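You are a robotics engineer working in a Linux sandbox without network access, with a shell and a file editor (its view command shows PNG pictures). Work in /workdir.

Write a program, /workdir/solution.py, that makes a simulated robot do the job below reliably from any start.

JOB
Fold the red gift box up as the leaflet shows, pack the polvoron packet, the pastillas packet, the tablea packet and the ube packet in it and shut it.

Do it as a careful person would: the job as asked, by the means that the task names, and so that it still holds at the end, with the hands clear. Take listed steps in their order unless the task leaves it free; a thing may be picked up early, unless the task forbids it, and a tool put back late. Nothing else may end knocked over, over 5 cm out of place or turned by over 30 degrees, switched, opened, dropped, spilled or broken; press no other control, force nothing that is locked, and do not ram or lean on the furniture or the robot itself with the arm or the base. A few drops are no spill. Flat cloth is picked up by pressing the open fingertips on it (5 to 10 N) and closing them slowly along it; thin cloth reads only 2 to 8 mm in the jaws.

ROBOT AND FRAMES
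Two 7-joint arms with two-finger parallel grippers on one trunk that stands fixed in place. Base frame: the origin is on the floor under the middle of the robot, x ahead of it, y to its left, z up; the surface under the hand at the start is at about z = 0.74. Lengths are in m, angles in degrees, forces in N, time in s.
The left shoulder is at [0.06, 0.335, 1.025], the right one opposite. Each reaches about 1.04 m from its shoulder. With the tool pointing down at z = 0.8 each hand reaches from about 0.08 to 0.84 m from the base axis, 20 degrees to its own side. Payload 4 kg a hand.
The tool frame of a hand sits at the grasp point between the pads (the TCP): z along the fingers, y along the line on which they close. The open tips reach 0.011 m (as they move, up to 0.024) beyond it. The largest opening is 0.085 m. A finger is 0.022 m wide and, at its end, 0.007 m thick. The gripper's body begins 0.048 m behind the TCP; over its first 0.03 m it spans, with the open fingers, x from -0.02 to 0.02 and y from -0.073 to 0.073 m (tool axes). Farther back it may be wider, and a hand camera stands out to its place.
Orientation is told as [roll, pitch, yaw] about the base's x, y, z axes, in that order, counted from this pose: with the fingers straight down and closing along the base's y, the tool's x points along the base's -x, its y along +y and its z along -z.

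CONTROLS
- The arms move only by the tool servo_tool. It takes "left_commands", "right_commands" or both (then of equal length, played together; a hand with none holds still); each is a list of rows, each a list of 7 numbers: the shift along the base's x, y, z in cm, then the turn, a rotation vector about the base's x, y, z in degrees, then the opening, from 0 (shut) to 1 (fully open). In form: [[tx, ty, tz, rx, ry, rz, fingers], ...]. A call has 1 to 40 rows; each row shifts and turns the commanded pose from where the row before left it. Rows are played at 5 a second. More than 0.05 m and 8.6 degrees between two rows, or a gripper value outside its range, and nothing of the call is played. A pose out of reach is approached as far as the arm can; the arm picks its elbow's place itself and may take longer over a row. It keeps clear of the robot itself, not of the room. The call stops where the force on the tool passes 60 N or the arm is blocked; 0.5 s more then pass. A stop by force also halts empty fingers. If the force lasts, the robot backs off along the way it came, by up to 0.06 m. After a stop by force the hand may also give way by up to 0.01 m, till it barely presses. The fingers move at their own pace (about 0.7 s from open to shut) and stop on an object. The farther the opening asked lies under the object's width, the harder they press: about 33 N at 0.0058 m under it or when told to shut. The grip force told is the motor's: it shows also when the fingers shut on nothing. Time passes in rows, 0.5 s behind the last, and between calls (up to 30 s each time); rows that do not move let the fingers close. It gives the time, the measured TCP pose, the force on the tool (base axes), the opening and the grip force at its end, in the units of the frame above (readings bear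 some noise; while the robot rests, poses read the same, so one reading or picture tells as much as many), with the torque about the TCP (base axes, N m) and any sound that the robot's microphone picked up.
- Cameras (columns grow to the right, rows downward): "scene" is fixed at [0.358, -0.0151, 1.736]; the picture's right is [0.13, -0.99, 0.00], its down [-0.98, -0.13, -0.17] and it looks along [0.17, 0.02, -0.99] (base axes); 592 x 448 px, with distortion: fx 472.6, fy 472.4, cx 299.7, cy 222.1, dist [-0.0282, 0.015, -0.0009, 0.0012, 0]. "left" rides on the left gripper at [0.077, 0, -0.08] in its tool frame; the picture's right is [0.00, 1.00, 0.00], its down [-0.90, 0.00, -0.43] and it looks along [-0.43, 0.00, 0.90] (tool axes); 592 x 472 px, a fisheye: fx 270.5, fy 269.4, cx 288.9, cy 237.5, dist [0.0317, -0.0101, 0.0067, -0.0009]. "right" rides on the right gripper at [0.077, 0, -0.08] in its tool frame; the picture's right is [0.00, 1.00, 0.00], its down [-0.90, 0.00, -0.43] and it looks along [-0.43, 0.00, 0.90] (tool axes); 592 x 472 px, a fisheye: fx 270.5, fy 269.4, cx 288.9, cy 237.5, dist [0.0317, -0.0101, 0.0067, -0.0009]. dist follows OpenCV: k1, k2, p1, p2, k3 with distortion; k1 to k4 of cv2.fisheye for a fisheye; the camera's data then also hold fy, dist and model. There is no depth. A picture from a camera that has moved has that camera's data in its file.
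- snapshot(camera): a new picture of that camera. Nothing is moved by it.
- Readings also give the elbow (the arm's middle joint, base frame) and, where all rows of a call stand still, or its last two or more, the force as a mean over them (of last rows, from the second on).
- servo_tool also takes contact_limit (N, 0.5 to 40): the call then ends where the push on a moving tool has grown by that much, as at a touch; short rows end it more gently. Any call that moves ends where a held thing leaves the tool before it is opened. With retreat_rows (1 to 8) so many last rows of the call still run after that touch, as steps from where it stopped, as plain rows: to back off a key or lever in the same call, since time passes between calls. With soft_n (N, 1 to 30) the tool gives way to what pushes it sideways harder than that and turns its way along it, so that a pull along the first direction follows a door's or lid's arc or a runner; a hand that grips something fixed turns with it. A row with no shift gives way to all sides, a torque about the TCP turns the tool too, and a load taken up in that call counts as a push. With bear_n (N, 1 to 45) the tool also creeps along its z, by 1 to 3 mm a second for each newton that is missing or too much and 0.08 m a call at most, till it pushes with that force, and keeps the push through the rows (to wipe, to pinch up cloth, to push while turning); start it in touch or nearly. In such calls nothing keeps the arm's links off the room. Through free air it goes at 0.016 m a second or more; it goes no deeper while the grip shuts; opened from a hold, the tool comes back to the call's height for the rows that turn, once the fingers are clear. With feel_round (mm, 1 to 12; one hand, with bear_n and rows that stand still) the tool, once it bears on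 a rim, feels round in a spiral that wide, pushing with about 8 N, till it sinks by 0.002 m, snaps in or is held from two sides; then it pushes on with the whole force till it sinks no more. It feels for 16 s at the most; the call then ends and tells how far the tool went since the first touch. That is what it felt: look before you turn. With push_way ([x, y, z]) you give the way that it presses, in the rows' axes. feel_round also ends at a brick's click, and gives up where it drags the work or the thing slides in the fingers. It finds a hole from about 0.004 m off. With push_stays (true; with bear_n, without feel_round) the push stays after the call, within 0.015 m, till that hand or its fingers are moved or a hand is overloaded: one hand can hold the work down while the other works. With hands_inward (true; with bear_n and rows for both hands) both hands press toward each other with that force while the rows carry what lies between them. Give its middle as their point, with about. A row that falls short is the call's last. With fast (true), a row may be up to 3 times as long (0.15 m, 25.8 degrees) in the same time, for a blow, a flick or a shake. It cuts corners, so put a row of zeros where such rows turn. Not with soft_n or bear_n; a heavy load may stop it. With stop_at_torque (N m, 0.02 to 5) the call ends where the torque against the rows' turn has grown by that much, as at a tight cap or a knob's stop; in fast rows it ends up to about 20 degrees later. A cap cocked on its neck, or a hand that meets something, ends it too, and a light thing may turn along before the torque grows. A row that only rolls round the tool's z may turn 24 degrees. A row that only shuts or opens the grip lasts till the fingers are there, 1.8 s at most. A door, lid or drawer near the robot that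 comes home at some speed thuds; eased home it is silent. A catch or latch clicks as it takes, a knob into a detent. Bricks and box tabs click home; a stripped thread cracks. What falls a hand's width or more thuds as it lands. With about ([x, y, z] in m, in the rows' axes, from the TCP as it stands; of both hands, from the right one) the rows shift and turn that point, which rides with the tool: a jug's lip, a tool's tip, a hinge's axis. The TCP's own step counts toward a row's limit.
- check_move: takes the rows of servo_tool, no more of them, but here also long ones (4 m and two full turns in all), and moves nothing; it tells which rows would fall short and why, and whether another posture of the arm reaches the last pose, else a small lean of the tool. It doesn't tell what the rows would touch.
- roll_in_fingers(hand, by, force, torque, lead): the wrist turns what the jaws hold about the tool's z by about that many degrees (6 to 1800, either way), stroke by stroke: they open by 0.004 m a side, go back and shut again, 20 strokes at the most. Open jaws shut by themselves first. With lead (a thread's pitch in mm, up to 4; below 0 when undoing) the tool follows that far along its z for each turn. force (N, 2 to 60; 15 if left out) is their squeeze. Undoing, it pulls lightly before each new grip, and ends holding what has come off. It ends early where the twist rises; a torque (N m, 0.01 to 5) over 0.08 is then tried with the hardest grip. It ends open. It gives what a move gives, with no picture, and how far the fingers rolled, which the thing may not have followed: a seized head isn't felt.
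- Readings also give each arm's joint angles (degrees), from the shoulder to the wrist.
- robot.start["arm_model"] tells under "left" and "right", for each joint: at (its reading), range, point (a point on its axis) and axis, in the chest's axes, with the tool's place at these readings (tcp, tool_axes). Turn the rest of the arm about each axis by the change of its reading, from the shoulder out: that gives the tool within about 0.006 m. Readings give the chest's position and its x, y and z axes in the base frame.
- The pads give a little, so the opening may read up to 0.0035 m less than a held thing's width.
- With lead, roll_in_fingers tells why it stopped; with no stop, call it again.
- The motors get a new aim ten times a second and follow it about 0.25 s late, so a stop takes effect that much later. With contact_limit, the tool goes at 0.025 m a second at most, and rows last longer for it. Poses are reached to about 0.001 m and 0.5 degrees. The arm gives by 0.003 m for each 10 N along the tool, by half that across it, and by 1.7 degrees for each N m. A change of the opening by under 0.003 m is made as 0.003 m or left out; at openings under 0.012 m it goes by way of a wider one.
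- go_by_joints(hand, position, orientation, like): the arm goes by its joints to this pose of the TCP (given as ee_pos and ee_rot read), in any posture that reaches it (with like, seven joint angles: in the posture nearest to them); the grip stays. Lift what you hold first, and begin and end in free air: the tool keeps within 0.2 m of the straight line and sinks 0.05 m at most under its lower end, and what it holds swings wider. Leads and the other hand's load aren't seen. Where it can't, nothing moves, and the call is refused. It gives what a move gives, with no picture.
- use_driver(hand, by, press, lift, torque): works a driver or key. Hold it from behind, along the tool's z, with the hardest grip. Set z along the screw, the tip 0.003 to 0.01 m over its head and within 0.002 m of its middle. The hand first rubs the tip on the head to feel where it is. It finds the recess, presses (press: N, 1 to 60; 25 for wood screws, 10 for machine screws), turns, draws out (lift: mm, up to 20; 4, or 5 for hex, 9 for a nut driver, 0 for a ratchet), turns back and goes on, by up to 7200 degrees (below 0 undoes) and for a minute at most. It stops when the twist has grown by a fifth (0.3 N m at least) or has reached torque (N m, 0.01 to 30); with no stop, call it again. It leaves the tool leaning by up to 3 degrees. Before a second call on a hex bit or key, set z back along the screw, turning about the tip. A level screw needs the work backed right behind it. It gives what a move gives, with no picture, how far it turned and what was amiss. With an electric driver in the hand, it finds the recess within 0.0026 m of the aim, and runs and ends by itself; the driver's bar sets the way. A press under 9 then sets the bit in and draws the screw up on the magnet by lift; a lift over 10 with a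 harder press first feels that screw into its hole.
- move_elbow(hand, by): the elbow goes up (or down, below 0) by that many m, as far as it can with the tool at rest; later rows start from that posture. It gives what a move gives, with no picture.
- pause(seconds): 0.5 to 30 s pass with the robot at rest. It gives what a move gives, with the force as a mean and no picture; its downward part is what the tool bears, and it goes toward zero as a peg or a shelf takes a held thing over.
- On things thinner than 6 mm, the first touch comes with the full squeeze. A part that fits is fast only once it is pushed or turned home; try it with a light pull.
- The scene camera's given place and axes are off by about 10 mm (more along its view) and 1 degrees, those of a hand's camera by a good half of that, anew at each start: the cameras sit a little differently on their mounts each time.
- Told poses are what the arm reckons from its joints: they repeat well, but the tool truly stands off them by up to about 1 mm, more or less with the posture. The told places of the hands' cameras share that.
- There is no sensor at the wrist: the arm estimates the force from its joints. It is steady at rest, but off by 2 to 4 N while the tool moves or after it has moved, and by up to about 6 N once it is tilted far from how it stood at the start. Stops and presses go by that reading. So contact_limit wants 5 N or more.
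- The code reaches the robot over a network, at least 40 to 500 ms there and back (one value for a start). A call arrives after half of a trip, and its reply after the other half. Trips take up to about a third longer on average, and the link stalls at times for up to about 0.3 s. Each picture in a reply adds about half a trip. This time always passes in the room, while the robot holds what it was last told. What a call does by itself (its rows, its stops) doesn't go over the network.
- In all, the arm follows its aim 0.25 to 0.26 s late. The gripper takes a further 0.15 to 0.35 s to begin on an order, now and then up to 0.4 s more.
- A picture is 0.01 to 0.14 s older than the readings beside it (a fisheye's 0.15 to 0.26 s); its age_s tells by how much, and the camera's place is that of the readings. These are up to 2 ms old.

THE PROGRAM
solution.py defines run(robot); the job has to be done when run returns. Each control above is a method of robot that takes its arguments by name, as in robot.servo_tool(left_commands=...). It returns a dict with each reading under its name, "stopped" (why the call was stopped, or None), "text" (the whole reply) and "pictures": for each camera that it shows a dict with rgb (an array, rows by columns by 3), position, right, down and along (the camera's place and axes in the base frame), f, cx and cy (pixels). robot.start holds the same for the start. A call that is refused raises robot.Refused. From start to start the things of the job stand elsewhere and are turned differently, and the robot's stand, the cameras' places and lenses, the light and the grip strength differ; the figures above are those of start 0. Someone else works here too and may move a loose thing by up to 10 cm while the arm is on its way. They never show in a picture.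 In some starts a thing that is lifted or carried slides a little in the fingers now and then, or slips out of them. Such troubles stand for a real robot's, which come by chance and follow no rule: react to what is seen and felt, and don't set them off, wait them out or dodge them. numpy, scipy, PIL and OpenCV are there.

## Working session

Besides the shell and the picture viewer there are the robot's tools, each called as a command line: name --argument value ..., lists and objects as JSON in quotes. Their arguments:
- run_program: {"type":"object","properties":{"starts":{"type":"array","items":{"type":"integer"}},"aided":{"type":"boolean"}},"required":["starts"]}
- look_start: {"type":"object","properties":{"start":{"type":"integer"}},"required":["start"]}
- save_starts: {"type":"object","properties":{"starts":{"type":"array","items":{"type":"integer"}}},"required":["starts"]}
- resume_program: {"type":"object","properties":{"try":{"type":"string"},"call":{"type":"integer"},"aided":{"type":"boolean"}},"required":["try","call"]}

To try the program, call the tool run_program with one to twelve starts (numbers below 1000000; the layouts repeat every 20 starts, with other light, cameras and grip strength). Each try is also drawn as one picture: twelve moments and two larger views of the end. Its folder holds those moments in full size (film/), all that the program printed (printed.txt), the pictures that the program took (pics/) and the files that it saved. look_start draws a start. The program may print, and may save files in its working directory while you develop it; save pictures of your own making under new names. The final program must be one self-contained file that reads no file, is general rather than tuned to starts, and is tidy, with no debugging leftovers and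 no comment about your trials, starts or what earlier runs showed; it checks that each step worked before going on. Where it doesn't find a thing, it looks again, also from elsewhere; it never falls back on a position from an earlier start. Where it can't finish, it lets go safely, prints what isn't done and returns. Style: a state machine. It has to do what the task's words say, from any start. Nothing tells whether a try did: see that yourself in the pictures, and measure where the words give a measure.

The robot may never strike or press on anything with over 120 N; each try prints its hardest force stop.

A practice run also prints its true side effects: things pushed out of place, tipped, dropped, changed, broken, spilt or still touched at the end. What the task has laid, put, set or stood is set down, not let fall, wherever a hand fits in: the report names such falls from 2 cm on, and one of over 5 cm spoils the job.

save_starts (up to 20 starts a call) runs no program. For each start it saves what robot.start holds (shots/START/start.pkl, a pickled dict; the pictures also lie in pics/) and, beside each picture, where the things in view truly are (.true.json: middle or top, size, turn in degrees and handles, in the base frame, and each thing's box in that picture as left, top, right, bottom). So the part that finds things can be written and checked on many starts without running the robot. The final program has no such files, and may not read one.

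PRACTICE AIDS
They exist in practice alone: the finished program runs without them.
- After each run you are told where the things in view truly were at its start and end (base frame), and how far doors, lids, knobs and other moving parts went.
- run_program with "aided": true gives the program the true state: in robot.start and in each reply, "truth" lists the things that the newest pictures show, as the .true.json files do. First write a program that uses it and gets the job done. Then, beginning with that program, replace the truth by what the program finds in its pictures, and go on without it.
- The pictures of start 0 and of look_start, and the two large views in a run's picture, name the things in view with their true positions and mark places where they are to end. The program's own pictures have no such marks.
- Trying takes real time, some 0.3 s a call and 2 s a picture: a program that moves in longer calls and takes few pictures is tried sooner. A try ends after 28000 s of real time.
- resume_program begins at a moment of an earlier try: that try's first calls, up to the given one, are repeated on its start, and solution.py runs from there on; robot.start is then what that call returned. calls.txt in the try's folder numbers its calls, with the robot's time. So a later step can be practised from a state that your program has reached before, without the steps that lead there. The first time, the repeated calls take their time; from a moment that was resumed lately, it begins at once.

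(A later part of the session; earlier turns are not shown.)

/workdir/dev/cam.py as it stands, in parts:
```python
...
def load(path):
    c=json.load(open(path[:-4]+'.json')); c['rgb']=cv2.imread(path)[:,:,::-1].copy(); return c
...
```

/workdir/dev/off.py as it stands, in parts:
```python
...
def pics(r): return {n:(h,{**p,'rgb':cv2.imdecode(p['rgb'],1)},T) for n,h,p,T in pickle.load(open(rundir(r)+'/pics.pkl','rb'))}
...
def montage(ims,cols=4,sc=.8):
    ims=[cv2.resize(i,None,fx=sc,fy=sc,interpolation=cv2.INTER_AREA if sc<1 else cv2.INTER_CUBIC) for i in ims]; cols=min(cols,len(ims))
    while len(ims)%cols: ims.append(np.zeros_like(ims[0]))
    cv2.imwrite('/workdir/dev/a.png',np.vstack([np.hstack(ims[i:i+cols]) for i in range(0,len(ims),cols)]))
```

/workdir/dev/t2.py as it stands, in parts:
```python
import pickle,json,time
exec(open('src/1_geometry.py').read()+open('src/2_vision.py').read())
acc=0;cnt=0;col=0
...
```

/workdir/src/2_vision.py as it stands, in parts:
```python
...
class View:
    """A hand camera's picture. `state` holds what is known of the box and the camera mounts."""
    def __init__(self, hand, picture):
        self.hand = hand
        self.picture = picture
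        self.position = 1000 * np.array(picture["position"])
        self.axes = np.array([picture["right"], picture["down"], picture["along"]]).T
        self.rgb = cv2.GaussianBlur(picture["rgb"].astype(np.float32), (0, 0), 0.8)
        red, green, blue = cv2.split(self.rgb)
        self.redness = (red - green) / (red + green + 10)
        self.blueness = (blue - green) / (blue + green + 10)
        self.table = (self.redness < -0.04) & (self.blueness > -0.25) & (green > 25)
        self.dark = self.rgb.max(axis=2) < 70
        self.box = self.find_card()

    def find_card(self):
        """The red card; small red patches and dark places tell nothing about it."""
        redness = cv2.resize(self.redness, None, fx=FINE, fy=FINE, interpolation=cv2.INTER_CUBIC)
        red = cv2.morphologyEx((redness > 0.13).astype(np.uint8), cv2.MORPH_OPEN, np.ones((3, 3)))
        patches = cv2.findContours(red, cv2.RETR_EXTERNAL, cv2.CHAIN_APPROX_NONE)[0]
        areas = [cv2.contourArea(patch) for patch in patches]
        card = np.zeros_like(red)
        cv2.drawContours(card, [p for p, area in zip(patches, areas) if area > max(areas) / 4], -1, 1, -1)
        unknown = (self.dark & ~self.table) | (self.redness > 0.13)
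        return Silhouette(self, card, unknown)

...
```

```bash
cd /workdir && cat src/6_job.py dev/mk.py dev/wrap.py dev/off.py dev/t3.py
```

```text
# ------------------------------------------------------------------------- state machine

ARM_POSTURE = [-15, 30, -50, 85, 20, 70, 55]
SURVEY = [PARK,
          tips_at((170, 60, 180), upright(-35), OPEN),
          tips_at((170, 40, 210), upright(-90), OPEN),
          tips_at((170, -10, 170), upright(-170, 15), OPEN)]
OTHER_LOOKOUTS = [tips_at((230, 40, 260), upright(-90, 25), OPEN), tips_at((190, -60, 240), upright(-60, 20), OPEN)]
MAX_TRIES = 4


class Stuck(Exception):
    """The job cannot be finished."""


def square(box):
    """A frame at the box's place that faces the robot however the box is turned."""
    return {**box, "yaw": 0}


class Job:
    """Each state judges the last look, does one thing if it must, and names the next state."""

    def __init__(self, robot):
        self.robot = robot
        self.hands = Hands(robot)
        self.box = {**dict.fromkeys([*PANELS, *MOUNT], 0), "x": 450, "y": 0, "z": TABLE_HEIGHT, "yaw": 0}
        self.clearance = None
        self.tries = Counter()
        self.latched = []
        self.state = "survey"

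    def run(self):
        while self.state != "done":
            try:
                self.state = getattr(self, self.state)()
            except Setback as setback:
                print(f"{self.state}: {setback}")
                self.recover()

    def attempt(self, what):
        self.tries[what] += 1
        if self.tries[what] > MAX_TRIES:
            raise Stuck(f"could not {what}")

    # ---- looking

    def view(self, hand):
        return View(hand, self.robot.snapshot(camera=hand)["pictures"][hand])

    def views_from(self, pose):
        """Take both hands to a lookout, one on each side of the box, and look with both."""
        self.hands.face(square(self.box), 1)
        try:
            self.hands.go(hold=[pose.mirrored()] * 3, work=[pose] * 3, free=True)
        except Setback:
            self.robot.pause(seconds=0.5)
        return [self.view(hand) for hand in HANDS]

    def loose_creases(self):
        creases = ["lid", "tuck", "left wing", "right wing"]
        if not self.latched:
            creases = ["front", "back"] + creases
        for side in HANDS:
            if side not in self.latched:
                creases += [f"{side} {part}" for part in ("wall", "lining", "front ear", "back ear")]
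        return creases

    def look(self, **expected):
        """Measure the box's place and creases, from other lookouts too if the fit is poor."""
        guess, views = {**self.box, **expected}, []
        for lookout in (PARK, *OTHER_LOOKOUTS):
            views += self.views_from(lookout)
            fit, wrong = fit_box(views, guess, self.loose_creases())
            if wrong < 0.12:
                self.box = fit
                return
        raise Stuck("the box is not to be made out")

    def recover(self):
        self.let_go()
        self.look()

    def let_go(self):
        """Loosen both hands and draw them back."""
        hands = self.hands
        hands.settle(*HANDS)
        for role in ("work", "hold"):
            loose = hands.aim(role).opened(min(OPEN, hands.width(role) + 25))
            try:
                hands.go(**{role: [loose] * 4 + [loose.backed(30).shifted(0, 0, 10), loose.backed(70).shifted(0, 0, 50)]},
                         step=12, free=True)
            except Setback:
                hands.settle(*HANDS)

    # ---- making room to reach

    def reaches(self, steps, box, side):
        for step in steps:
            rehearsal = Rehearsal(self.hands)
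            rehearsal.face(box, side)
            step(rehearsal, box)
            if not rehearsal.in_reach():
                return False
        return True

    def arrange(self, steps, wishes):
        """Find a place (x, y, yaw) and a side from which the steps are in reach; slide the box there."""
        options = [(free_place(self.clearance, self.box, {"x": x, "y": y, "yaw": yaw}), side)
                   for x, y, yaw, side in wishes]
        goal, side = next((option for option in options if self.reaches(steps, *option)), options[0])
        near = np.hypot(goal["x"] - self.box["x"], goal["y"] - self.box["y"]) < 25 and abs(goal["yaw"] - self.box["yaw"]) < 4
        if not (near and self.reaches(steps, self.box, side)):
            self.slide(goal)
        self.hands.face(self.box, side)

    def slide(self, goal):
        def step(hands, box):
            slide_box(hands, box, goal)

        step(self.hands_for([step]), self.box)
        self.box = goal
        self.look()

    def hands_for(self, steps):
        """The hands, in the roles in which they reach these steps where the box is."""
        sides = (1, -1) if self.box["y"] < 0 else (-1, 1)
        self.hands.face(self.box, next((side for side in sides if self.reaches(steps, self.box, side)), sides[0]))
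        return self.hands

    # ---- states

    def survey(self):
        """Find the flat blank, and from several views of it how the cameras really sit."""
        self.attempt("find the flat box")
        hands = self.hands
        if self.tries["find the flat box"] == 1:
            hands.face(self.box, 1)
            for role, pose in (("hold", OTHER_LOOKOUTS[0].mirrored()), ("work", OTHER_LOOKOUTS[0])):
                hand, pose = hands.hand(role), hands.to_base(pose)
                angles = Rotation.from_matrix(pose.axes @ TOOL_AT_ZERO).as_euler("xyz", degrees=True)
                hands.reading = self.robot.go_by_joints(hand=hand, position=list(map(float, pose.tcp / 1000)),
                                                        orientation=list(map(float, angles)), like=ARM_POSTURE)
                hands.settle(hand)
        found = find_blank(self.views_from(OTHER_LOOKOUTS[1 - self.tries["find the flat box"] % 2]), self.box)
        if found is None:
            return "survey"
        self.box = found
        views = [view for pose in SURVEY[::-1] for view in self.views_from(pose)]
        silhouettes = [view.box for view in views]
        fit = search(box_shape, silhouettes, found, {"x": 16, "y": 16, "yaw": 6})
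        for _ in range(2):
            fit = refine(box_shape, silhouettes, fit, {"x": 30, "y": 30, "z": 0.5, "yaw": 10, **MOUNT})[0]
        if max(mismatch(box_shape, [silhouette], fit) for silhouette in silhouettes) > 0.08:
            return "survey"
        self.box, self.clearance = fit, map_clearance(views, fit)
        return "front"

    def front(self):
        if self.box["front"] > 52:
            return "back"
        self.attempt("fold the front wall")
        hands = self.hands_for([lambda hands, box: (reach_for_front(hands), fold_front(hands))])
        reach_for_front(hands)
        seen = fit_box([self.view(hand) for hand in HANDS], self.box, [])[0]
        if np.hypot(seen["x"] - self.box["x"], seen["y"] - self.box["y"]) > 5 or abs(seen["yaw"] - self.box["yaw"]) > 2:
            self.box = seen
            raise Setback("the box has been moved")
        fold_front(hands)
        self.look(front=66)
        return "front"

    def back(self):
        if self.box["back"] > 55:
            return "ears"
        self.attempt("fold the back wall")
        first = 1 if self.box["y"] < 0 else -1
        self.arrange([fold_back], [(450, y * side, yaw * side, side) for side in (first, -first)
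                                   for y, yaw in ((-30, 0), (-90, 0), (-30, -10), (-30, 12))])
        fold_back(self.hands, self.box)
        self.look(back=77, lid=-19)
        return "back"

    def ears(self):
        out = {side: [wall for wall in ("back", "front") if self.box[f"{side} {wall} ear"] < 60] for side in HANDS}
        sides = sorted((side for side in HANDS if out[side]), key=lambda side: SIDE_SIGN[side] * self.box["y"])
        if not sides:
            return "sides"
        side = sides[0]
        self.attempt(f"fold the {side} ears")
        self.arrange([fold_ears], [(x, 0, 0, SIDE_SIGN[side]) for x in (490, 515, 540)])
        fold_ears(self.hands, self.box, out[side])
        self.look(**{f"{side} {wall} ear": 82 for wall in out[side]})
        return "ears"

    def sides(self):
        sides = sorted((side for side in HANDS if side not in self.latched), key=lambda side: SIDE_SIGN[side] * self.box["y"])
        if not sides:
            return "pack"
        side = sides[0]
        self.attempt(f"lock the {side} side")

        def step(hands, box):
            fold_side(hands, take_wall(hands) if self.latched else take_ears(hands, box))

        self.arrange([step], [(x, 0, 0, SIDE_SIGN[side]) for x in (490, 515, 540)])
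        step(self.hands, self.box)
        locked = {"front": 90, "back": 90, **{f"{side} {part}": 90 for part in ("wall", "rim", "lining", "front ear", "back ear")}}
        self.look(**locked)
        if self.box[f"{side} wall"] > 80:
            self.box.update(locked)
            self.latched.append(side)
        return "sides"

    def pack(self):
        return "flaps"

    def flaps(self):
        sides = [side for side in HANDS[::-1] if self.box[f"{side} wing"] < 72]
        tuck = self.box["tuck"] < 40
        if not sides and not tuck:
            return "shut"
        side = sides[0] if sides else "right"
        self.attempt(f"crease the flaps from the {side}")

        def step(hands, box):
            grip = take_wall(hands)
            if tuck:
                crease_tuck(hands, box)
            if sides:
                crease_wing(hands, box)
            let_go(hands, grip)

        self.arrange([step], [(x, 0, 0, SIDE_SIGN[side]) for x in (475, 455, 495)])
        step(self.hands, self.box)
        self.look(**{"tuck": 59, f"{side} wing": 90})
        return "flaps"

    def shut(self):
        if self.box["lid"] > 85:
            return "done"
        self.attempt("shut the lid")
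        self.arrange([shut_lid], [(475, 0, 0, 1), (440, 0, 0, 1), (440, 0, 0, -1)])
        shut_lid(self.hands, self.box)
        self.look(lid=91, tuck=89)
        return "shut"


def run(robot):
    job = Job(robot)
    try:
        job.run()
    except (Stuck, robot.Refused) as trouble:
        job.let_go()
        print(f"Not finished: {trouble}; stopped at the step '{job.state}'.")
    else:
        print("The box is folded, packed and shut.")
import sys, glob, pickle, zlib, base64, py_compile, os
os.chdir('/workdir')
src = ''.join(open(f).read() for f in sorted(glob.glob('src/[1-9]_*.py')))
a = [x for x in sys.argv[1:] if '=' not in x]; o = dict(x.split('=') for x in sys.argv[1:] if '=' in x)
if a[:1] != ['final']:
    st, n = None, 0
    if a:
        n = int(a[1]); st = base64.b64encode(zlib.compress(pickle.load(open(glob.glob('runs/%s_*/state.pkl' % a[0])[0], 'rb'))[n]))
    src += '\nSTATE = %r\nCALL = %d\nSTOP = %r\n' % (st, n, o.get('stop')) + open('dev/wrap.py').read()
    if 'extra' in o: src += open(o['extra']).read()
open('solution.py', 'w').write(src); py_compile.compile('solution.py', doraise=True)

# ======================= development only
import pickle, sys, traceback, time
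_log = open('log.txt', 'w')
def L(*a): print(*a, file=_log, flush=True)
def _short(n): return {'front': 'F', 'back': 'B', 'lid': 'Lid', 'tuck': 'T'}.get(n) or n[0].upper() + {'wall': 'W', 'rim': 'R', 'lining': 'I', 'wing': 'Wg', 'front ear': 'FE', 'back ear': 'BE'}[n.split(' ', 1)[1]]
def _name(t):
    n = t['name'][13:]
    for a, b in (('front wall', 'front'), ('back wall', 'back'), ('tuck flap', 'tuck'), ('outer wall', 'wall'), ('wall top', 'rim'), ('inner wall', 'lining'), ('lid wing', 'wing')): n = n.replace(a, b)
    return n
class Spy:
    def __init__(s, robot): s.r = robot; s.n = CALL; s.start = robot.start; s.Refused = robot.Refused; s.T = {}; s.ang = {}; s.job = None; s.pics = []; s.saved = {}
    def __getattr__(s, k):
        f = getattr(s.r, k)
        def call(**kw):
            try: r = f(**kw)
            except s.Refused as e: s.n += 1; L(s.n, 'REFUSED', k, e); raise
            s.n += 1
            for t in r.get('truth') or []: s.T[t['name']] = t
            fr = [f for f in traceback.extract_stack()[:-1] if f.name not in ('go', 'run', '<genexpr>', '<lambda>', '<listcomp>', 'call', 'step')][-1]
            if k == 'check_move': L(s.n, 'check', r['text'][:110])
            elif k == 'snapshot':
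                p = r['pictures'][kw['camera']]; s.pics.append((s.n, kw['camera'], {**p, 'rgb': cv2.imencode('.png', p['rgb'])[1]}, dict(s.T)))
            else:
                note = ' // '.join(l for l in r['text'].split('\n') if not l.startswith(('time_s', 'left_', 'right_', 'chest', 'left joints allow', 'right joints allow')))
                H = s.job.hands; info = ''
                for h in HANDS:
                    if h + '_commands' in kw:
                        info += ' %s(%.0f %.0f %.0f) F(%.0f %.0f %.0f) w%.0f' % (h[0].upper(), *((np.array(r[h + '_ee_pos']) * 1000 - H.origin) @ H.axes), *(np.array(r[h + '_wrist_force']) @ H.axes), r[h + '_grip_width'] * 1000)
                ch = []
                for t in r.get('truth') or []:
                    if 'now' in t and t['name'].startswith('red'):
                        n = _short(_name(t))
                        if abs(t['now'] - s.ang.get(n, 0)) > 1.9: ch.append('%s %.0f' % (n, t['now'])); s.ang[n] = t['now']
                    if t['name'] == 'red gift box':
                        d = (np.array(t['centre']) * 1000 - H.origin) @ H.axes
                        dy = (t['yaw'] - np.degrees(np.arctan2(H.axes[1, 1], H.axes[0, 1])) + 180) % 180 - 90; dy = (dy + 180) % 180 - 90
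                        info += ' box(%.0f %.0f %.0f)%s' % (d[0], d[1], (t['yaw'] + 90 - np.degrees(np.arctan2(H.axes[1, 1], H.axes[0, 1])) + 90) % 180 - 90, ' tilt%s' % t['tilt'] if t['tilt'] else '')
                L(s.n, '%s:%d' % (fr.name, fr.lineno), info, ' '.join(sorted(ch)), note[:200])
            return r
        return call
def _report(job, tag):
    s = job.robot; b = job.box; t = s.T.get('red gift box'); o = ''
    if t: o = 'err(%.1f %.1f %.1f)' % (b['x'] - t['centre'][0] * 1000, b['y'] - t['centre'][1] * 1000, (b['yaw'] - 90 - t['yaw'] + 90) % 180 - 90)
    A = {_name(t): t['now'] for t in s.T.values() if 'now' in t and t['name'].startswith('red')}
    L('==', s.n, tag, '(%.0f %.0f %.1f)' % (b['x'], b['y'], b['yaw']), o, ' '.join('%s %.0f%s' % (_short(n), b[n], '/%.0f' % A[n] if n in A else '') for n in PANELS if n != 'base' and (abs(b[n]) > 4 or abs(A.get(n, 0)) > 4) and not (b[n] == 90 and abs(A.get(n, 90) - 90) < 6)))
_fit_box = fit_box
def fit_box(*a):
    r = _fit_box(*a); L('fit wrong %.3f' % r[1]); return r
def _wrap_state(name):
    f = getattr(Job, name)
    def g(job):
        s = job.robot; keep = {k: v for k, v in job.__dict__.items() if k not in ('robot', 'hands')}
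        s.saved[s.n] = pickle.dumps((keep, {k: {h: tuple(p) for h, p in v.items()} if k == 'aims' else v for k, v in job.hands.__dict__.items() if k not in ('robot', 'reading')}))
        _report(job, name)
        if name == STOP: raise Stuck('dev stop')
        try: return f(job)
        except Setback as e: L('== SETBACK', e); raise
    setattr(Job, name, g)
for _n in ('survey', 'front', 'back', 'ears', 'sides', 'pack', 'flaps', 'shut'): _wrap_state(_n)
_init = Job.__init__
def _new_init(job, robot):
    _init(job, robot); robot.job = job
    if STATE:
        import zlib, base64
        a, b = pickle.loads(zlib.decompress(base64.b64decode(STATE))); job.__dict__.update(a); b['aims'] = {h: Pose(*p) for h, p in b['aims'].items()}; job.hands.__dict__.update(b)
Job.__init__ = _new_init
_run = run
def run(robot):
    s = Spy(robot)
    try: _run(s)
    finally:
        _report(s.job, 'end'); L('mount', np.round([s.job.box[k] for k in MOUNT], 2), 'z %.1f' % s.job.box['z'])
        pickle.dump(s.saved, open('state.pkl', 'wb')); pickle.dump(s.pics, open('pics.pkl', 'wb'))
import pickle,glob,sys,time
exec(''.join(open(f).read() for f in sorted(glob.glob('/workdir/src/[1-9]_*.py'))))
np.set_printoptions(suppress=True,precision=2,linewidth=200)
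def rundir(r): return sorted(glob.glob('/workdir/runs/%s_*'%r))[0]
def pics(r): return {n:(h,{**p,'rgb':cv2.imdecode(p['rgb'],1)},T) for n,h,p,T in pickle.load(open(rundir(r)+'/pics.pkl','rb'))}
def state(r,n):
    S=pickle.load(open(rundir(r)+'/state.pkl','rb')); return pickle.loads(S[n])[0]
def overlay(v,st,shape=box_shape,sil=None):
    sil=sil or v.box
    im=np.ascontiguousarray(v.picture['rgb'][:,:,::-1]).copy()
    for c in cv2.findContours(sil.inside.astype(np.uint8),cv2.RETR_LIST,cv2.CHAIN_APPROX_NONE)[0]: im[c[:,0,1],c[:,0,0]]=(255,255,0)
    f=shape(st); px=v.project(np.vstack(f),st)[sil.outline_points(f,st)]
    for p in np.round(px).astype(int): cv2.circle(im,tuple(p),1,(255,0,0),-1)
    return im
def montage(ims,cols=4,sc=.8):
    ims=[cv2.resize(i,None,fx=sc,fy=sc,interpolation=cv2.INTER_AREA if sc<1 else cv2.INTER_CUBIC) for i in ims]; cols=min(cols,len(ims))
    while len(ims)%cols: ims.append(np.zeros_like(ims[0]))
    cv2.imwrite('/workdir/dev/a.png',np.vstack([np.hstack(ims[i:i+cols]) for i in range(0,len(ims),cols)]))
exec(open('/workdir/dev/off.py').read())
P=pics('038'); print(list(P)[:12])
V_=[View(*P[n][:2]) for n in list(P)[2:10]]; st=state('038',17)['box']; S=[v.box for v in V_]
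for _ in range(3):
    st,res=refine(box_shape,S,st,{"x": 30, "y": 30, "z": 0.5, "yaw": 10, **MOUNT}); print(res,np.array([st[k] for k in ('x','y','z','yaw',*MOUNT)]),np.array([mismatch(box_shape,[s],st) for s in S]))
montage([overlay(v,st) for v in V_])
```

```bash
cd /workdir && cat > dev/t4.py <<'E'
exec(open('/workdir/dev/off.py').read())
P=pics('038')
V_=[View(*P[n][:2]) for n in list(P)[2:10]]
ims=[]
for v in V_[:8]:
    ims.append(np.clip(v.picture['rgb'][:,:,::-1].astype(float)*1.0,0,255).astype(np.uint8))
montage(ims,4,.7)
for v in V_:
    rgb=v.rgb
    print(v.hand, 'bottom', rgb[440:470,100:500].reshape(-1,3).mean(0), 'card', np.percentile(rgb[v.box.inside][:,0]-rgb[v.box.inside][:,1],[1,5,50,95]))
E
python3 dev/t4.py
```

```text
left bottom [51.69 49.75 46.87] card [ 58.31 101.83 131.13 145.43]
right bottom [49.39 46.31 39.06] card [ 55.39 100.88 128.27 136.65]
left bottom [52.94 47.49 39.33] card [  5.26   7.06 131.25 141.76]
right bottom [62.91 58.4  50.8 ] card [ 61.49 118.26 132.85 141.03]
left bottom [51.41 35.22 28.81] card [ 55.06 109.97 136.31 149.54]
right bottom [60.47 58.3  50.93] card [ 46.98 101.02 130.77 139.29]
left bottom [56.42 58.67 50.37] card [ 57.3   94.49 132.2  143.34]
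right bottom [66.01 69.47 60.08] card [ 55.18  98.4  125.59 133.22]
```

View /workdir/dev/a.png

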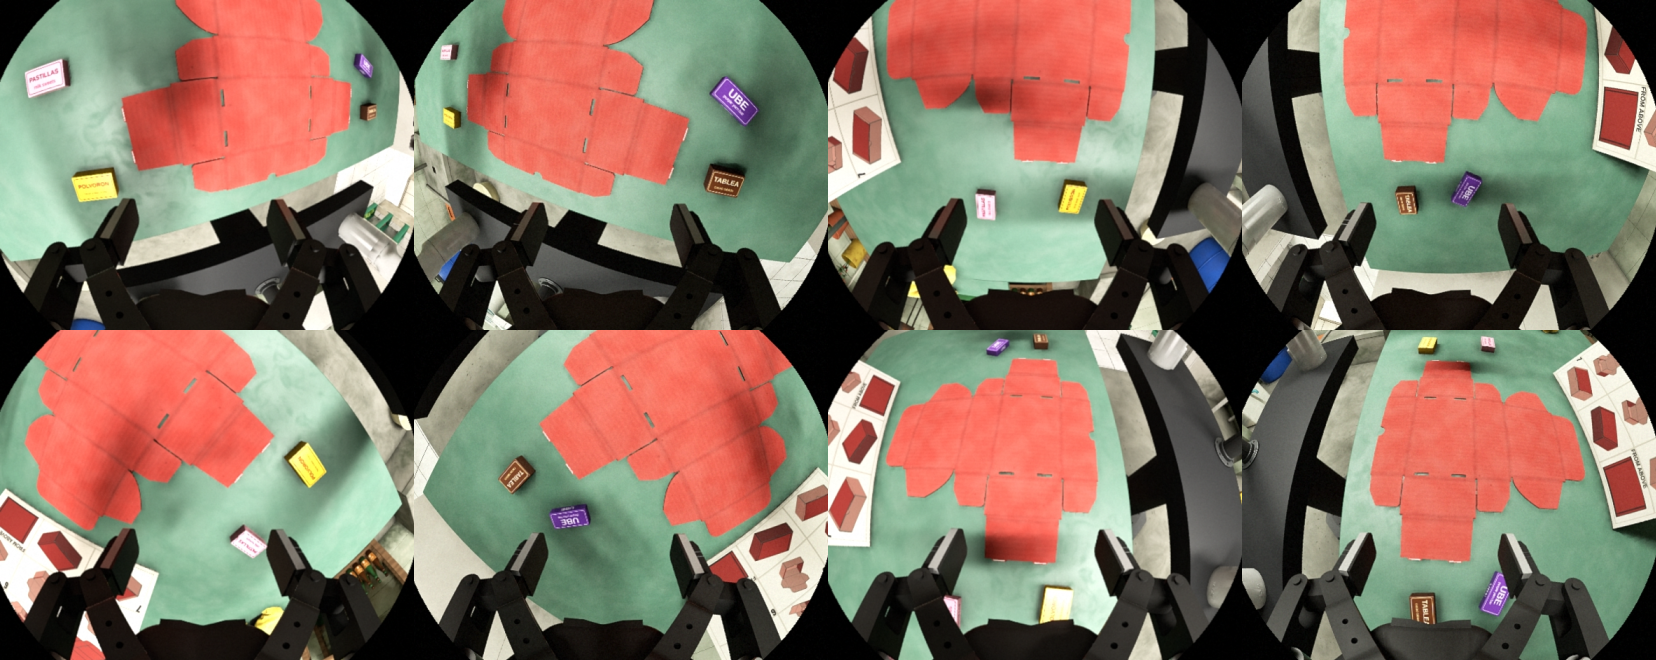

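```bash
cd /workdir && python3 - <<'E'
s=open('src/2_vision.py').read()
s=s.replace("self.redness = (red - green) / (red + green + 10)","self.redness = (red - green - 7) / (red + green + 10)")
s=s.replace("self.table = (self.redness < -0.04)","self.table = (self.redness < -0.07)")
s=s.replace("redness > 0.13).astype","redness > 0.1).astype").replace("(self.redness > 0.13)","(self.redness > 0.1)")
open('src/2_vision.py','w').write(s)
E
python3 dev/t3.py && python3 dev/mk.py
```

```text
[4, 5, 7, 8, 10, 11, 13, 14, 16, 17, 19, 20]
0.43844515 [476.48   5.27 739.71  -3.03   1.55   1.31  -0.71  -0.01  -0.28  -0.23   5.2   -0.99  -6.97   0.25   0.29   0.06] [0.01 0.02 0.01 0.01 0.01 0.01 0.01 0.01]
0.44402292 [476.48   5.24 739.52  -3.03   1.62   1.2   -0.54  -0.02  -0.29  -0.23   5.29  -1.11  -6.84   0.24   0.28   0.05] [0.01 0.01 0.01 0.01 0.01 0.01 0.01 0.01]
0.43904215 [476.49   5.23 739.4   -3.04   1.58   1.12  -0.45  -0.03  -0.29  -0.23   5.29  -1.19  -6.76   0.22   0.28   0.06] [0.01 0.01 0.01 0.01 0.01 0.01 0.01 0.01]
```

run_program --starts '[1]' --aided true

```text
start 1: the program ran to its end; ended at 434 s after 255 calls; force stops 0; side effects: none; picture: runs/039_start1/film.png
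truly, at the start (base frame, m): red gift box middle [0.476, 0.006, 0.741], turned -93.0 degrees; polvoron packet middle [0.434, 0.3, 0.751], turned -98.0 degrees; red gift box inside top [0.48, 0.006, 0.743], turned -93.0 degrees; pastillas packet middle [0.599, 0.321, 0.75], turned -95.0 degrees; tablea packet middle [0.449, -0.297, 0.752], turned -86.0 degrees; ube packet middle [0.56, -0.273, 0.749], turned -115.0 degrees; red gift box left inner wall middle [0.486, 0.2, 0.741], turned to 0.0 degrees (shut 90.0, open 0.0); red gift box left wall top middle [0.484, 0.166, 0.741], turned to 0.0 degrees (shut 90.0, open 0.0); red gift box left outer wall middle [0.482, 0.131, 0.741], turned to -0.0 degrees (shut 90.0, open 0.0); red gift box left back ear middle [0.571, 0.118, 0.741], turned to 0.0 degrees (shut 90.0, open 0.0); red gift box left front ear middle [0.393, 0.127, 0.741], turned to -0.0 degrees (shut 90.0, open 0.0); red gift box right inner wall middle [0.467, -0.188, 0.741], turned to 0.0 degrees (shut 90.0, open 0.0); red gift box right wall top middle [0.468, -0.153, 0.741], turned to 0.0 degrees (shut 90.0, open 0.0); red gift box right outer wall middle [0.47, -0.119, 0.741], turned to -0.0 degrees (shut 90.0, open 0.0); red gift box right back ear middle [0.559, -0.114, 0.741], turned to 0.0 degrees (shut 90.0, open 0.0); red gift box left lid wing middle [0.661, 0.102, 0.741], turned to 0.0 degrees (shut 90.0, open 0.0)
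truly, at the end (base frame, m): red gift box middle [0.496, 0.01, 0.741], turned -91.0 degrees; polvoron packet middle [0.434, 0.3, 0.751], turned -98.0 degrees; red gift box inside top [0.5, 0.01, 0.743], turned -91.0 degrees; pastillas packet middle [0.599, 0.321, 0.75], turned -95.0 degrees; tablea packet middle [0.449, -0.297, 0.752], turned -86.0 degrees; ube packet middle [0.56, -0.273, 0.749], turned -115.0 degrees; red gift box right lid wing middle [0.573, -0.097, 0.86], turned to -0.9 degrees (shut 90.0, open 0.0); red gift box tuck flap middle [0.598, 0.009, 0.941], turned to 0.0 degrees (shut 90.0, open 0.0); red gift box left lid wing middle [0.575, 0.114, 0.86], turned to -1.3 degrees (shut 90.0, open 0.0); red gift box lid middle [0.573, 0.009, 0.86], turned to -14.7 degrees (shut 90.0, open 0.0); red gift box right front ear middle [0.462, -0.083, 0.772], turned to 83.9 degrees (shut 90.0, open 0.0); red gift box right back ear middle [0.529, -0.085, 0.773], turned to 80.7 degrees (shut 90.0, open 0.0); red gift box left wall top middle [0.497, 0.1, 0.805], turned to 81.8 degrees (shut 90.0, open 0.0); red gift box right outer wall middle [0.494, -0.115, 0.742], turned to 0.1 degrees (shut 90.0, open 0.0); red gift box right wall top middle [0.494, -0.15, 0.742], turned to -0.0 degrees (shut 90.0, open 0.0); red gift box front wall middle [0.437, 0.01, 0.773], turned to 90.0 degrees (shut 90.0, open 0.0)
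truly, parts that move: red gift box left inner wall turns from 90 (shut) to 0 (open) degrees: 0 at the start, 0 to 110.3 on the way, 97.5 at the end; red gift box left wall top turns from 90 (shut) to 0 (open) degrees: 0 at the start, -0.1 to 94.2 on the way, 81.8 at the end; red gift box left outer wall turns from 90 (shut) to 0 (open) degrees: -0 at the start, -0 to 90.4 on the way, 89.6 at the end; red gift box left back ear turns from 90 (shut) to 0 (open) degrees: 0 at the start, -30.4 to 157.3 on the way, 89.5 at the end; red gift box left front ear turns from 90 (shut) to 0 (open) degrees: -0 at the start, -0 to 164.1 on the way, 89.5 at the end; red gift box right inner wall turns from 90 (shut) to 0 (open) degrees: 0 at the start, 0 to 1.2 on the way, 1 at the end; red gift box right wall top turns from 90 (shut) to 0 (open) degrees: 0 at the start, -0.1 to 6.8 on the way, -0 at the end; red gift box right outer wall turns from 90 (shut) to 0 (open) degrees: -0 at the start, -0 to 10.1 on the way, 0.1 at the end
sides: a pose was out of reach
sides: a pose was out of reach
sides: a pose was out of reach
sides: a pose was out of reach
Not finished: could not lock the right side; stopped at the step 'sides'.
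```

```bash
cd /workdir && grep -E '^==|^fit|^mount|check|REFUSED' runs/039_start1/log.txt | cut -c1-260; grep -n 'short by' runs/039_start1/log.txt | cut -c1-400
```

```text
== 0 survey (450 0 0.0)  
== 17 front (476 5 -3.1) err(0.5 -0.8 -0.1) 
18 check every row is in reach
fit wrong 0.106
fit wrong 0.012
== 38 front (480 5 -4.1) err(0.4 -0.9 -0.1) F 64/63
== 38 back (480 5 -4.1) err(0.4 -0.9 -0.1) F 64/63
39 check every row is in reach
40 check every row is in reach
fit wrong 0.012
fit wrong 0.016
== 73 back (449 24 0.1) err(0.1 -1.7 0.1) F 61/61 B 74/72 Lid -16/-15 LBE -4/-4 RBE -8/-7
== 73 ears (449 24 0.1) err(0.1 -1.7 0.1) F 61/61 B 74/72 Lid -16/-15 LBE -4/-4 RBE -8/-7
74 check every row is in reach
75 check every row is in reach
fit wrong 0.036
fit wrong 0.032
== 100 ears (490 5 0.0) err(0.4 -1.2 0.0) F 60/60 B 67/66 Lid -18/-14 LFE 85/84 LBE 81/80 RBE -9/-7
101 check every row is in reach
102 check every row is in reach
fit wrong 0.031
== 119 ears (491 4 -0.3) err(0.5 -0.9 -0.3) F 61/60 B 66/64 Lid -17/-14 LFE 86/84 LBE 82/80 RFE 92/84 RBE 81/81
== 119 sides (491 4 -0.3) err(0.5 -0.9 -0.3) F 61/60 B 66/64 Lid -17/-14 LFE 86/84 LBE 82/80 RFE 92/84 RBE 81/81
120 check every row is in reach
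121 check every row is in reach
fit wrong 0.036
== 153 sides (488 4 -0.8) err(0.3 -1.3 0.2) Lid -12/-14 T -6 RFE 92/84 RBE 82/81
154 check right hand would fall short: row 10, 11, 12, 13, 14, 15, 16, 17, 18, 19, 20, 21, 22, 23, 24, 25, 26, 27, 28, 2
155 check right hand would fall short: row 10, 11, 12, 13, 14, 15, 16, 17, 18, 19, 20, 21, 22, 23, 24, 25, 26, 27, 28, 2
156 check right hand would fall short: row 10, 11, 12, 13, 14, 15, 16, 17, 18, 19, 20, 21, 22, 23, 24, 25, 26, 27, 28, 2
157 check right hand would fall short: row 11, 12, 13, 14, 15, 16, 17, 18, 19, 20, 21, 22, 23, 24, 25, 26, 27, 28, 29, 3
158 check every row is in reach
fit wrong 0.023
== SETBACK a pose was out of reach
fit wrong 0.063
== 178 sides (490 15 -0.4) err(1.5 -0.2 -0.4) Lid -15/-15 T -9/0 LR 90/83 LWg -6/-1 RFE 92/84 RBE 82/81 RWg -6/-1
179 check right hand would fall short: row 5, 6, 7, 8, 9, 10, 11, 12, 13, 14, 15, 16, 17, 18, 19, 20, 21, 22, 23, 24, 25
180 check right hand would fall short: row 5, 6, 7, 8, 9, 10, 11, 12, 13, 14, 15, 16, 17, 18, 19, 20, 21, 22, 23, 24, 25
181 check right hand would fall short: row 5, 6, 7, 8, 9, 10, 11, 12, 13, 14, 15, 16, 17, 18, 19, 20, 21, 22, 23, 24, 25
182 check right hand would fall short: row 5, 6, 7, 8, 9, 10, 11, 12, 13, 14, 15, 16, 17, 18, 19, 20, 21, 22, 23, 24, 25
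183 check every row is in reach
fit wrong 0.029
== SETBACK a pose was out of reach
fit wrong 0.083
== 203 sides (493 13 -0.4) err(1.1 -0.0 -0.4) Lid -17/-15 LR 90/83 LI 90/96 LWg -7/-1 RFE 92/84 RBE 80/81
204 check right hand would fall short: row 5, 6, 7, 8, 9, 10, 11, 12, 13, 14, 15, 16, 17, 18, 19, 20, 21, 22, 23, 24, 25
205 check right hand would fall short: row 5, 6, 7, 8, 9, 10, 11, 12, 13, 14, 15, 16, 17, 18, 19, 20, 21, 22, 23, 24, 25
206 check right hand would fall short: row 5, 6, 7, 8, 9, 10, 11, 12, 13, 14, 15, 16, 17, 18, 19, 20, 21, 22, 23, 24, 25
207 check right hand would fall short: row 5, 6, 7, 8, 9, 10, 11, 12, 13, 14, 15, 16, 17, 18, 19, 20, 21, 22, 23, 24, 25
208 check every row is in reach
fit wrong 0.035
== SETBACK a pose was out of reach
fit wrong 0.071
== 228 sides (495 11 -0.6) err(1.6 -0.1 -0.6) Lid -17/-15 LR 90/82 LI 90/97 LWg -5/-1 RFE 92/84 RBE 80/81
229 check right hand would fall short: row 5, 6, 7, 8, 9, 10, 11, 12, 13, 14, 15, 16, 17, 18, 19, 20, 21, 22, 23, 24, 25
230 check right hand would fall short: row 5, 6, 7, 8, 9, 10, 11, 12, 13, 14, 15, 16, 17, 18, 19, 20, 21, 22, 23, 24, 25
231 check right hand would fall short: row 5, 6, 7, 8, 9, 10, 11, 12, 13, 14, 15, 16, 17, 18, 19, 20, 21, 22, 23, 24, 25
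232 check right hand would fall short: row 6, 7, 8, 9, 10, 11, 12, 13, 14, 15, 16, 17, 18, 19, 20, 21, 22, 23, 24, 25, 2
233 check every row is in reach
fit wrong 0.033
== SETBACK a pose was out of reach
fit wrong 0.073
== 253 sides (497 10 -1.0) err(0.9 0.2 -0.0) Lid -17/-15 LR 90/82 LI 90/98 LWg -8/-1 RFE 92/84 RBE 79/81
== 255 end (497 10 -1.0) err(0.9 0.2 -0.0) Lid -17/-15 LR 90/82 LI 90/98 LWg -8/-1 RFE 92/84 RBE 79/81
mount [ 1.71  1.15 -0.35 -0.   -0.32 -0.2   5.11 -1.05 -7.12  0.21  0.25  0.11] z 739.4
142:150 views_from:893  L(-190 -2 174) F(-1 2 -2) w72 R(190 -3 169) F(1 -1 2) w78 box(-1 -3 -1)  right hand out of reach, approached as far as the arm can: row 11 (row 11: joint 7 at its end (1 is at the shoulder); short by 0.003 m and 3.0 degrees)
156:164 views_from:893  L(-208 -0 178) F(-0 2 -2) w85 R(108 -39 152) F(-0 0 2) w68 box(-1 -0 0)  right hand out of reach, approached as far as the arm can: row 3 (row 3: joint 6, 7 at its end (1 is at the shoulder); short by 0.024 m and 6.0 degrees)
163:172 fold_side:742  R(111 -39 152) F(-0 -0 2) w79 box(-3 -2 -0) tilt11  right hand out of reach, approached as far as the arm can: row 1 (row 1: joint 6, 7 at its end (1 is at the shoulder); short by 0.011 m and 7.0 degrees)
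165:173 let_go:929  R(125 -41 248) F(1 0 1) w85 box(-3 -2 -0) tilt11  right hand out of reach, approached as far as the arm can: row 14 (row 14: joint 6, 7 at its end (1 is at the shoulder); short by 0.012 m and 0.0 degrees)
167:175 views_from:893  L(-123 -21 185) F(-2 2 -0) w38 R(130 -42 241) F(-0 -1 1) w85 box(-10 -2 0)  right hand out of reach, approached as far as the arm can: row 1 (row 1: joint 6, 7 at its end (1 is at the shoulder); short by 0.021 m and 4.0 degrees)
181:189 views_from:893  L(-145 -15 184) F(0 2 0) w85 R(106 -39 151) F(-1 -2 1) w68 box(-0 1 0)  right hand out of reach, approached as far as the arm can: row 3 (row 3: joint 6, 7 at its end (1 is at the shoulder); short by 0.026 m and 6.0 degrees)
188:197 fold_side:742  R(108 -40 152) F(-0 -1 -0) w79 box(-2 -2 1) tilt11  right hand out of reach, approached as far as the arm can: row 1 (row 1: joint 6, 7 at its end (1 is at the shoulder); short by 0.012 m and 7.0 degrees)
190:198 let_go:929  R(122 -43 248) F(-0 -1 1) w85 box(-2 -2 1) tilt11  right hand out of reach, approached as far as the arm can: row 14 (row 14: joint 6, 7 at its end (1 is at the shoulder); short by 0.012 m and 0.0 degrees)
192:200 views_from:893  L(-123 -22 186) F(0 1 -1) w38 R(129 -43 241) F(0 -1 2) w85 box(-8 0 0)  right hand out of reach, approached as far as the arm can: row 1 (row 1: joint 6, 7 at its end (1 is at the shoulder); short by 0.021 m and 4.0 degrees)
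206:214 views_from:893  L(-138 -19 184) F(-0 0 -1) w85 R(101 -41 151) F(1 -1 1) w62 box(1 1 0)  right hand out of reach, approached as far as the arm can: row 2 (row 2: joint 6, 7 at its end (1 is at the shoulder); short by 0.003 m and 1.0 degrees)
213:222 fold_side:742  R(102 -42 151) F(1 0 2) w78 box(-2 -2 -0) tilt11  right hand out of reach, approached as far as the arm can: row 1 (row 1: joint 6, 7 at its end (1 is at the shoulder); short by 0.012 m and 7.0 degrees)
215:223 let_go:929  R(112 -44 235) F(0 -1 2) w85 box(-2 -2 -0) tilt11  right hand out of reach, approached as far as the arm can: row 13 (row 13: joint 6, 7 at its end (1 is at the shoulder); short by 0.012 m and 0.0 degrees)
217:225 views_from:893  L(-123 -22 186) F(-1 -0 -1) w38 R(120 -44 230) F(2 -0 3) w85 box(-9 -2 0)  right hand out of reach, approached as far as the arm can: row 1 (row 1: joint 6, 7 at its end (1 is at the shoulder); short by 0.021 m and 5.0 degrees)
231:239 views_from:893  L(-137 -17 184) F(-0 0 -2) w85 R(100 -42 150) F(0 -0 1) w62 box(2 0 0)  right hand out of reach, approached as far as the arm can: row 2 (row 2: joint 6, 7 at its end (1 is at the shoulder); short by 0.006 m and 1.0 degrees)
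238:247 fold_side:742  R(100 -43 150) F(-0 -0 2) w79 box(-4 -1 -0) tilt11  right hand out of reach, approached as far as the arm can: row 1 (row 1: joint 6, 7 at its end (1 is at the shoulder); short by 0.012 m and 7.0 degrees)
240:248 let_go:929  R(111 -45 234) F(1 -1 0) w85 box(-4 -1 -0) tilt11  right hand out of reach, approached as far as the arm can: row 13 (row 13: joint 6, 7 at its end (1 is at the shoulder); short by 0.012 m and 0.0 degrees)
242:250 views_from:893  L(-124 -22 185) F(-0 1 -0) w38 R(118 -45 229) F(-0 -0 2) w85 box(-11 -0 -1)  right hand out of reach, approached as far as the arm can: row 1 (row 1: joint 6, 7 at its end (1 is at the shoulder); short by 0.022 m and 5.0 degrees)
246:254 let_go:929  R(123 -47 258) F(0 1 0) w85 box(-11 -0 -1)  right hand out of reach, approached as far as the arm can: row 8 (row 8: joint 6, 7 at its end (1 is at the shoulder); short by 0.011 m and 0.0 degrees)
```

View /workdir/runs/039_start1/film.png

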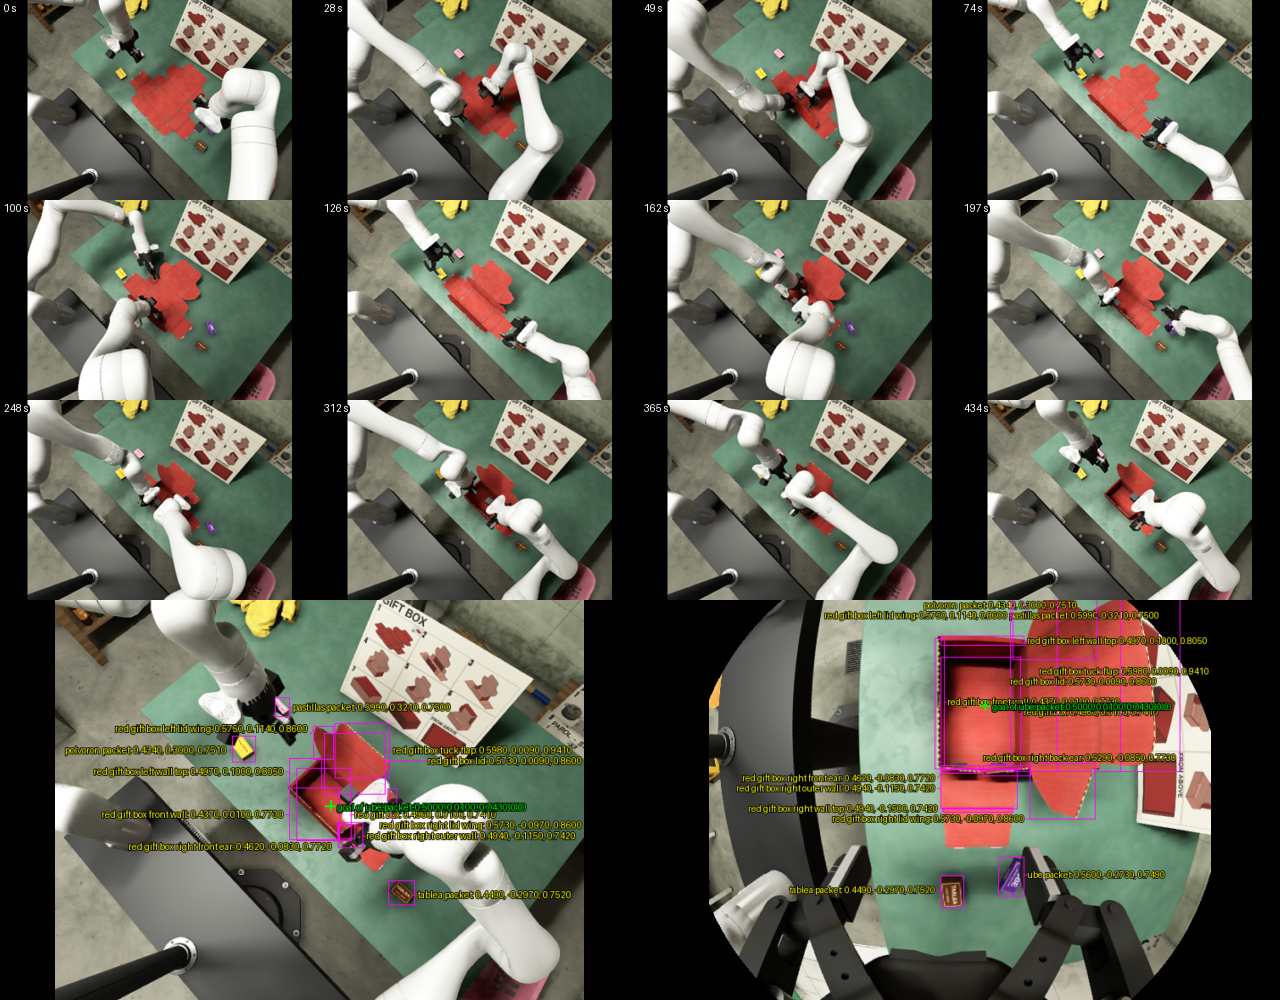

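```bash
cd /workdir && ls runs/039_start1; sed -n 125,160p runs/039_start1/log.txt | cut -c1-220; head -c 1500 runs/039_start1/calls.txt; python3 -c "
import pickle
s=pickle.load(open('shots/1/start.pkl','rb'))
import json
for h in ('left','right'): print(h, s['arm_model'][h])"
```

```text
calls.txt
film
film.png
log.txt
pics
pics.pkl
printed.txt
solution.py
state.pkl
133 fold_side:742  L(263 -1 126) F(1 3 -1) w0 box(-1 -4 0) tilt10  
134 fold_side:743  L(223 0 43) F(0 1 -2) w0 box(-1 -4 0) tilt10  
135 fold_side:744  R(-90 -2 39) F(-3 -1 10) w3 box(-0 -4 0) LI 8 LR 8 LW 14 RW 1 
136 fold_side:746  L(136 1 103) F(1 1 -1) w74 box(-0 -4 0) LBE 89 LFE 90 LI 5 LR 5 LW 89 
137 fold_side:746  L(84 1 75) F(2 0 3) w55 box(-0 -4 0) LI 10 LR 92 
138 fold_side:746  L(81 1 31) F(-0 -0 1) w32 box(-0 -4 0) LI 66 
139 fold_side:748  L(84 1 32) F(1 -1 1) w26 box(2 -4 0) LI 75 LR 89 
140 fold_side:748  L(86 1 33) F(3 -0 -0) w20 box(1 -3 0) LI 93 LR 77 
141 fold_side:748  L(87 1 33) F(1 0 -1) w17 box(1 -4 0) LI 99 LR 74 
142 fold_side:748  L(90 1 34) F(2 -1 -1) w10 box(2 -4 0) LI 110 LR 69 
143 fold_side:748  L(91 1 35) F(0 -1 -2) w9 box(1 -4 0)  
144 fold_side:750  L(91 1 34) F(0 -0 -1) w9 box(1 -4 0)  
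145 fold_side:752  L(90 1 114) F(-0 0 -1) w0 box(1 -3 0)  
146 fold_side:754  L(89 -0 96) F(1 1 -0) w0 box(1 -3 0) LR 71 
147 fold_side:755  L(88 -0 91) F(4 -4 18) w0 box(1 -3 0) LI 95 LR 84 heard: click, click
148 fold_side:756  L(99 -10 150) F(0 1 -1) w0 box(1 -3 0)  
149 let_go:723  R(-111 -18 125) F(-1 0 1) w40 box(1 -3 -1) RBE 81 RFE 84 
150 views_from:893  L(-190 -2 174) F(-1 2 -2) w72 R(190 -3 169) F(1 -1 2) w78 box(-1 -3 -1)  right hand out of reach, approached as far as the arm can: row 11 (row 11: joint 7 at its end (1 is at the shoulder); short by 
151 views_from:895  box(-1 -3 -1)  
fit wrong 0.036
== 153 sides (488 4 -0.8) err(0.3 -1.3 0.2) Lid -12/-14 T -6 RFE 92/84 RBE 82/81
154 check right hand would fall short: row 10, 11, 12, 13, 14, 15, 16, 17, 18, 19, 20, 21, 22, 23, 24, 25, 26, 27, 28, 2
155 check right hand would fall short: row 10, 11, 12, 13, 14, 15, 16, 17, 18, 19, 20, 21, 22, 23, 24, 25, 26, 27, 28, 2
156 check right hand would fall short: row 10, 11, 12, 13, 14, 15, 16, 17, 18, 19, 20, 21, 22, 23, 24, 25, 26, 27, 28, 2
157 check right hand would fall short: row 11, 12, 13, 14, 15, 16, 17, 18, 19, 20, 21, 22, 23, 24, 25, 26, 27, 28, 29, 3
158 check every row is in reach
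159 take_front:592  R(-32 -59 107) F(1 -0 1) w50 box(1 -0 -0) B 88 
160 take_front:593  R(-31 -59 53) F(0 1 2) w50 box(1 -0 -0)  
161 take_front:594  R(-32 -59 53) F(0 1 2) w3 box(1 -0 -0)  
162 slide_box:607  R(-32 -59 53) F(1 1 1) w3 box(1 -0 0)  
163 leave_front:600  R(-52 -59 137) F(0 2 0) w50 box(1 -0 0)  
164 views_from:893  L(-208 -0 178) F(-0 2 -2) w85 R(108 -39 152) F(-0 0 2) w68 box(-1 -0 0)  right hand out of reach, approached as far as the arm can: row 3 (row 3: joint 6, 7 at its end (1 is at the shoulder); short by
165 views_from:895  box(-1 -0 0)  
fit wrong 0.023
168 take_wall:714  L(-88 -22 114) F(-1 -1 -0) w40 box(-0 -2 1)  
169 take_wall:715  L(-90 -16 64) F(-1 -0 -0) w40 box(-0 -2 1)  
1 4.1 s go_by_joints
2 8.2 s go_by_joints
3 9.4 s servo_tool
4 9.4 s snapshot
5 9.6 s snapshot
6 13.0 s servo_tool
7 13.1 s snapshot
8 13.3 s snapshot
9 16.6 s servo_tool
10 16.6 s snapshot
11 16.8 s snapshot
12 19.4 s servo_tool
13 19.5 s snapshot
14 19.7 s snapshot
15 22.6 s servo_tool
16 22.7 s snapshot
17 22.8 s snapshot
18 24.3 s check_move
19 27.8 s servo_tool
20 27.8 s snapshot
21 28.0 s snapshot
22 29.2 s servo_tool
23 30.4 s servo_tool
24 31.5 s servo_tool
25 32.5 s servo_tool
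26 33.3 s servo_tool
27 34.6 s servo_tool
28 35.8 s servo_tool
29 37.5 s servo_tool
30 39.9 s servo_tool
31 41.9 s servo_tool
32 43.3 s servo_tool
33 49.1 s servo_tool
34 52.3 s servo_tool
35 53.9 s servo_tool
36 57.6 s servo_tool
37 57.7 s snapshot
38 57.9 s snapshot
39 59.8 s check_move
40 59.9 s check_move
41 63.1 s servo_tool
42 64.7 s servo_tool
43 67.0 s servo_tool
44 68.4 s servo_tool
45 71.0 s servo_tool
46 74.2 s servo_tool
47 74.3 s snapshot
48 74.5 s snapshot
49 78.3 s servo_tool
50 79.9 s servo_tool
51 82.2 s servo_tool
52 84.3 s servo_tool
53 88.4 s servo_tool
54 89.9 s servo_tool
55 92.1 s servo_tool
56 93.5 s servo_tool
57 96.0 s servo_tool
58 99.6 s servo_tool
59 100.4 s servo_tool
60 101.6 s servo_tool
61 102.8 s servo_tool
62 103.7 s servo_tool
63 104.5 s servo_tool
64 110.1 s servo_tool
65 110.9 s servo_tool
66 111.7 s servo_tool
67 112.4 s servo_tool
68 116.6 s servo_tool
69 119.8 s servo_tool
70 121.1 s servo_tool
71 125.8 s servo_tool
72 125.9 s snapshot
73 126.1 s snapsholeft {'at': [-20.41, 30.31, -52.19, 89.87, 24.82, 71.97, 144.26], 'range': [[-175.0, 175.0], [-126.0, 126.0], [-175.0, 175.0], [2.0, 145.0], [-175.0, 175.0], [-117.0, 117.0], [-175.0, 175.0]], 'point': [[0.06, 0.33, -0.1284], [0.0581, 0.335, 0.0], [0.1554, 0.378, 0.1816], [0.2522, 0.4099, 0.3658], [0.4105, 0.2889, 0.3042], [0.4923, 0.2299, 0.2717], [0.4926, 0.2297, 0.1042]], 'axis': [[0.0, 0.0, -1.0], [-0.3487, 0.9372, 0.0], [0.4731, 0.176, 0.8633], [0.4255, 0.8123, -0.3988], [0.7725, -0.5556, -0.3075], [0.5841, 0.8117, 0.0008], [0.0022, -0.0007, -1.0]], 'slides': [False, False, False, False, False, False, False], 'tcp': [0.4929, 0.2296, -0.0378], 'tool_axes': [[-1.0, -0.0001, -0.0022], [-0.0001, 1.0, -0.0007], [0.0022, -0.0007, -1.0]]}
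right {'at': [-12.43, 29.68, -48.77, 78.17, 22.11, 81.89, 144.35], 'range': [[-175.0, 175.0], [-126.0, 126.0], [-175.0, 175.0], [2.0, 145.0], [-175.0, 175.0], [-117.0, 117.0], [-175.0, 175.0]], 'point': [[0.06, -0.33, -0.1284], [0.0588, -0.3353, 0.0], [0.1592, -0.3639, 0.1828], [0.2578, -0.3813, 0.3679], [0.4224, -0.2562, 0.3408], [0.5075, -0.195, 0.3259], [0.5074, -0.1949, 0.1584]], 'axis': [[0.0, 0.0, 1.0], [0.2152, 0.9766, 0.0], [-0.4836, 0.1066, -0.8688], [-0.4962, 0.7843, 0.3724], [-0.8049, -0.5764, 0.1414], [-0.5823, 0.813, -0.0003], [0.0001, 0.0005, 1.0]], 'slides': [False, False, False, False, False, False, False], 'tcp': [0.5074, -0.195, 0.0164], 'tool_axes': [[-1.0, 0.0007, 0.0001], [0.0007, 1.0, -0.0005], [-0.0001, -0.0005, -1.0]]}
```

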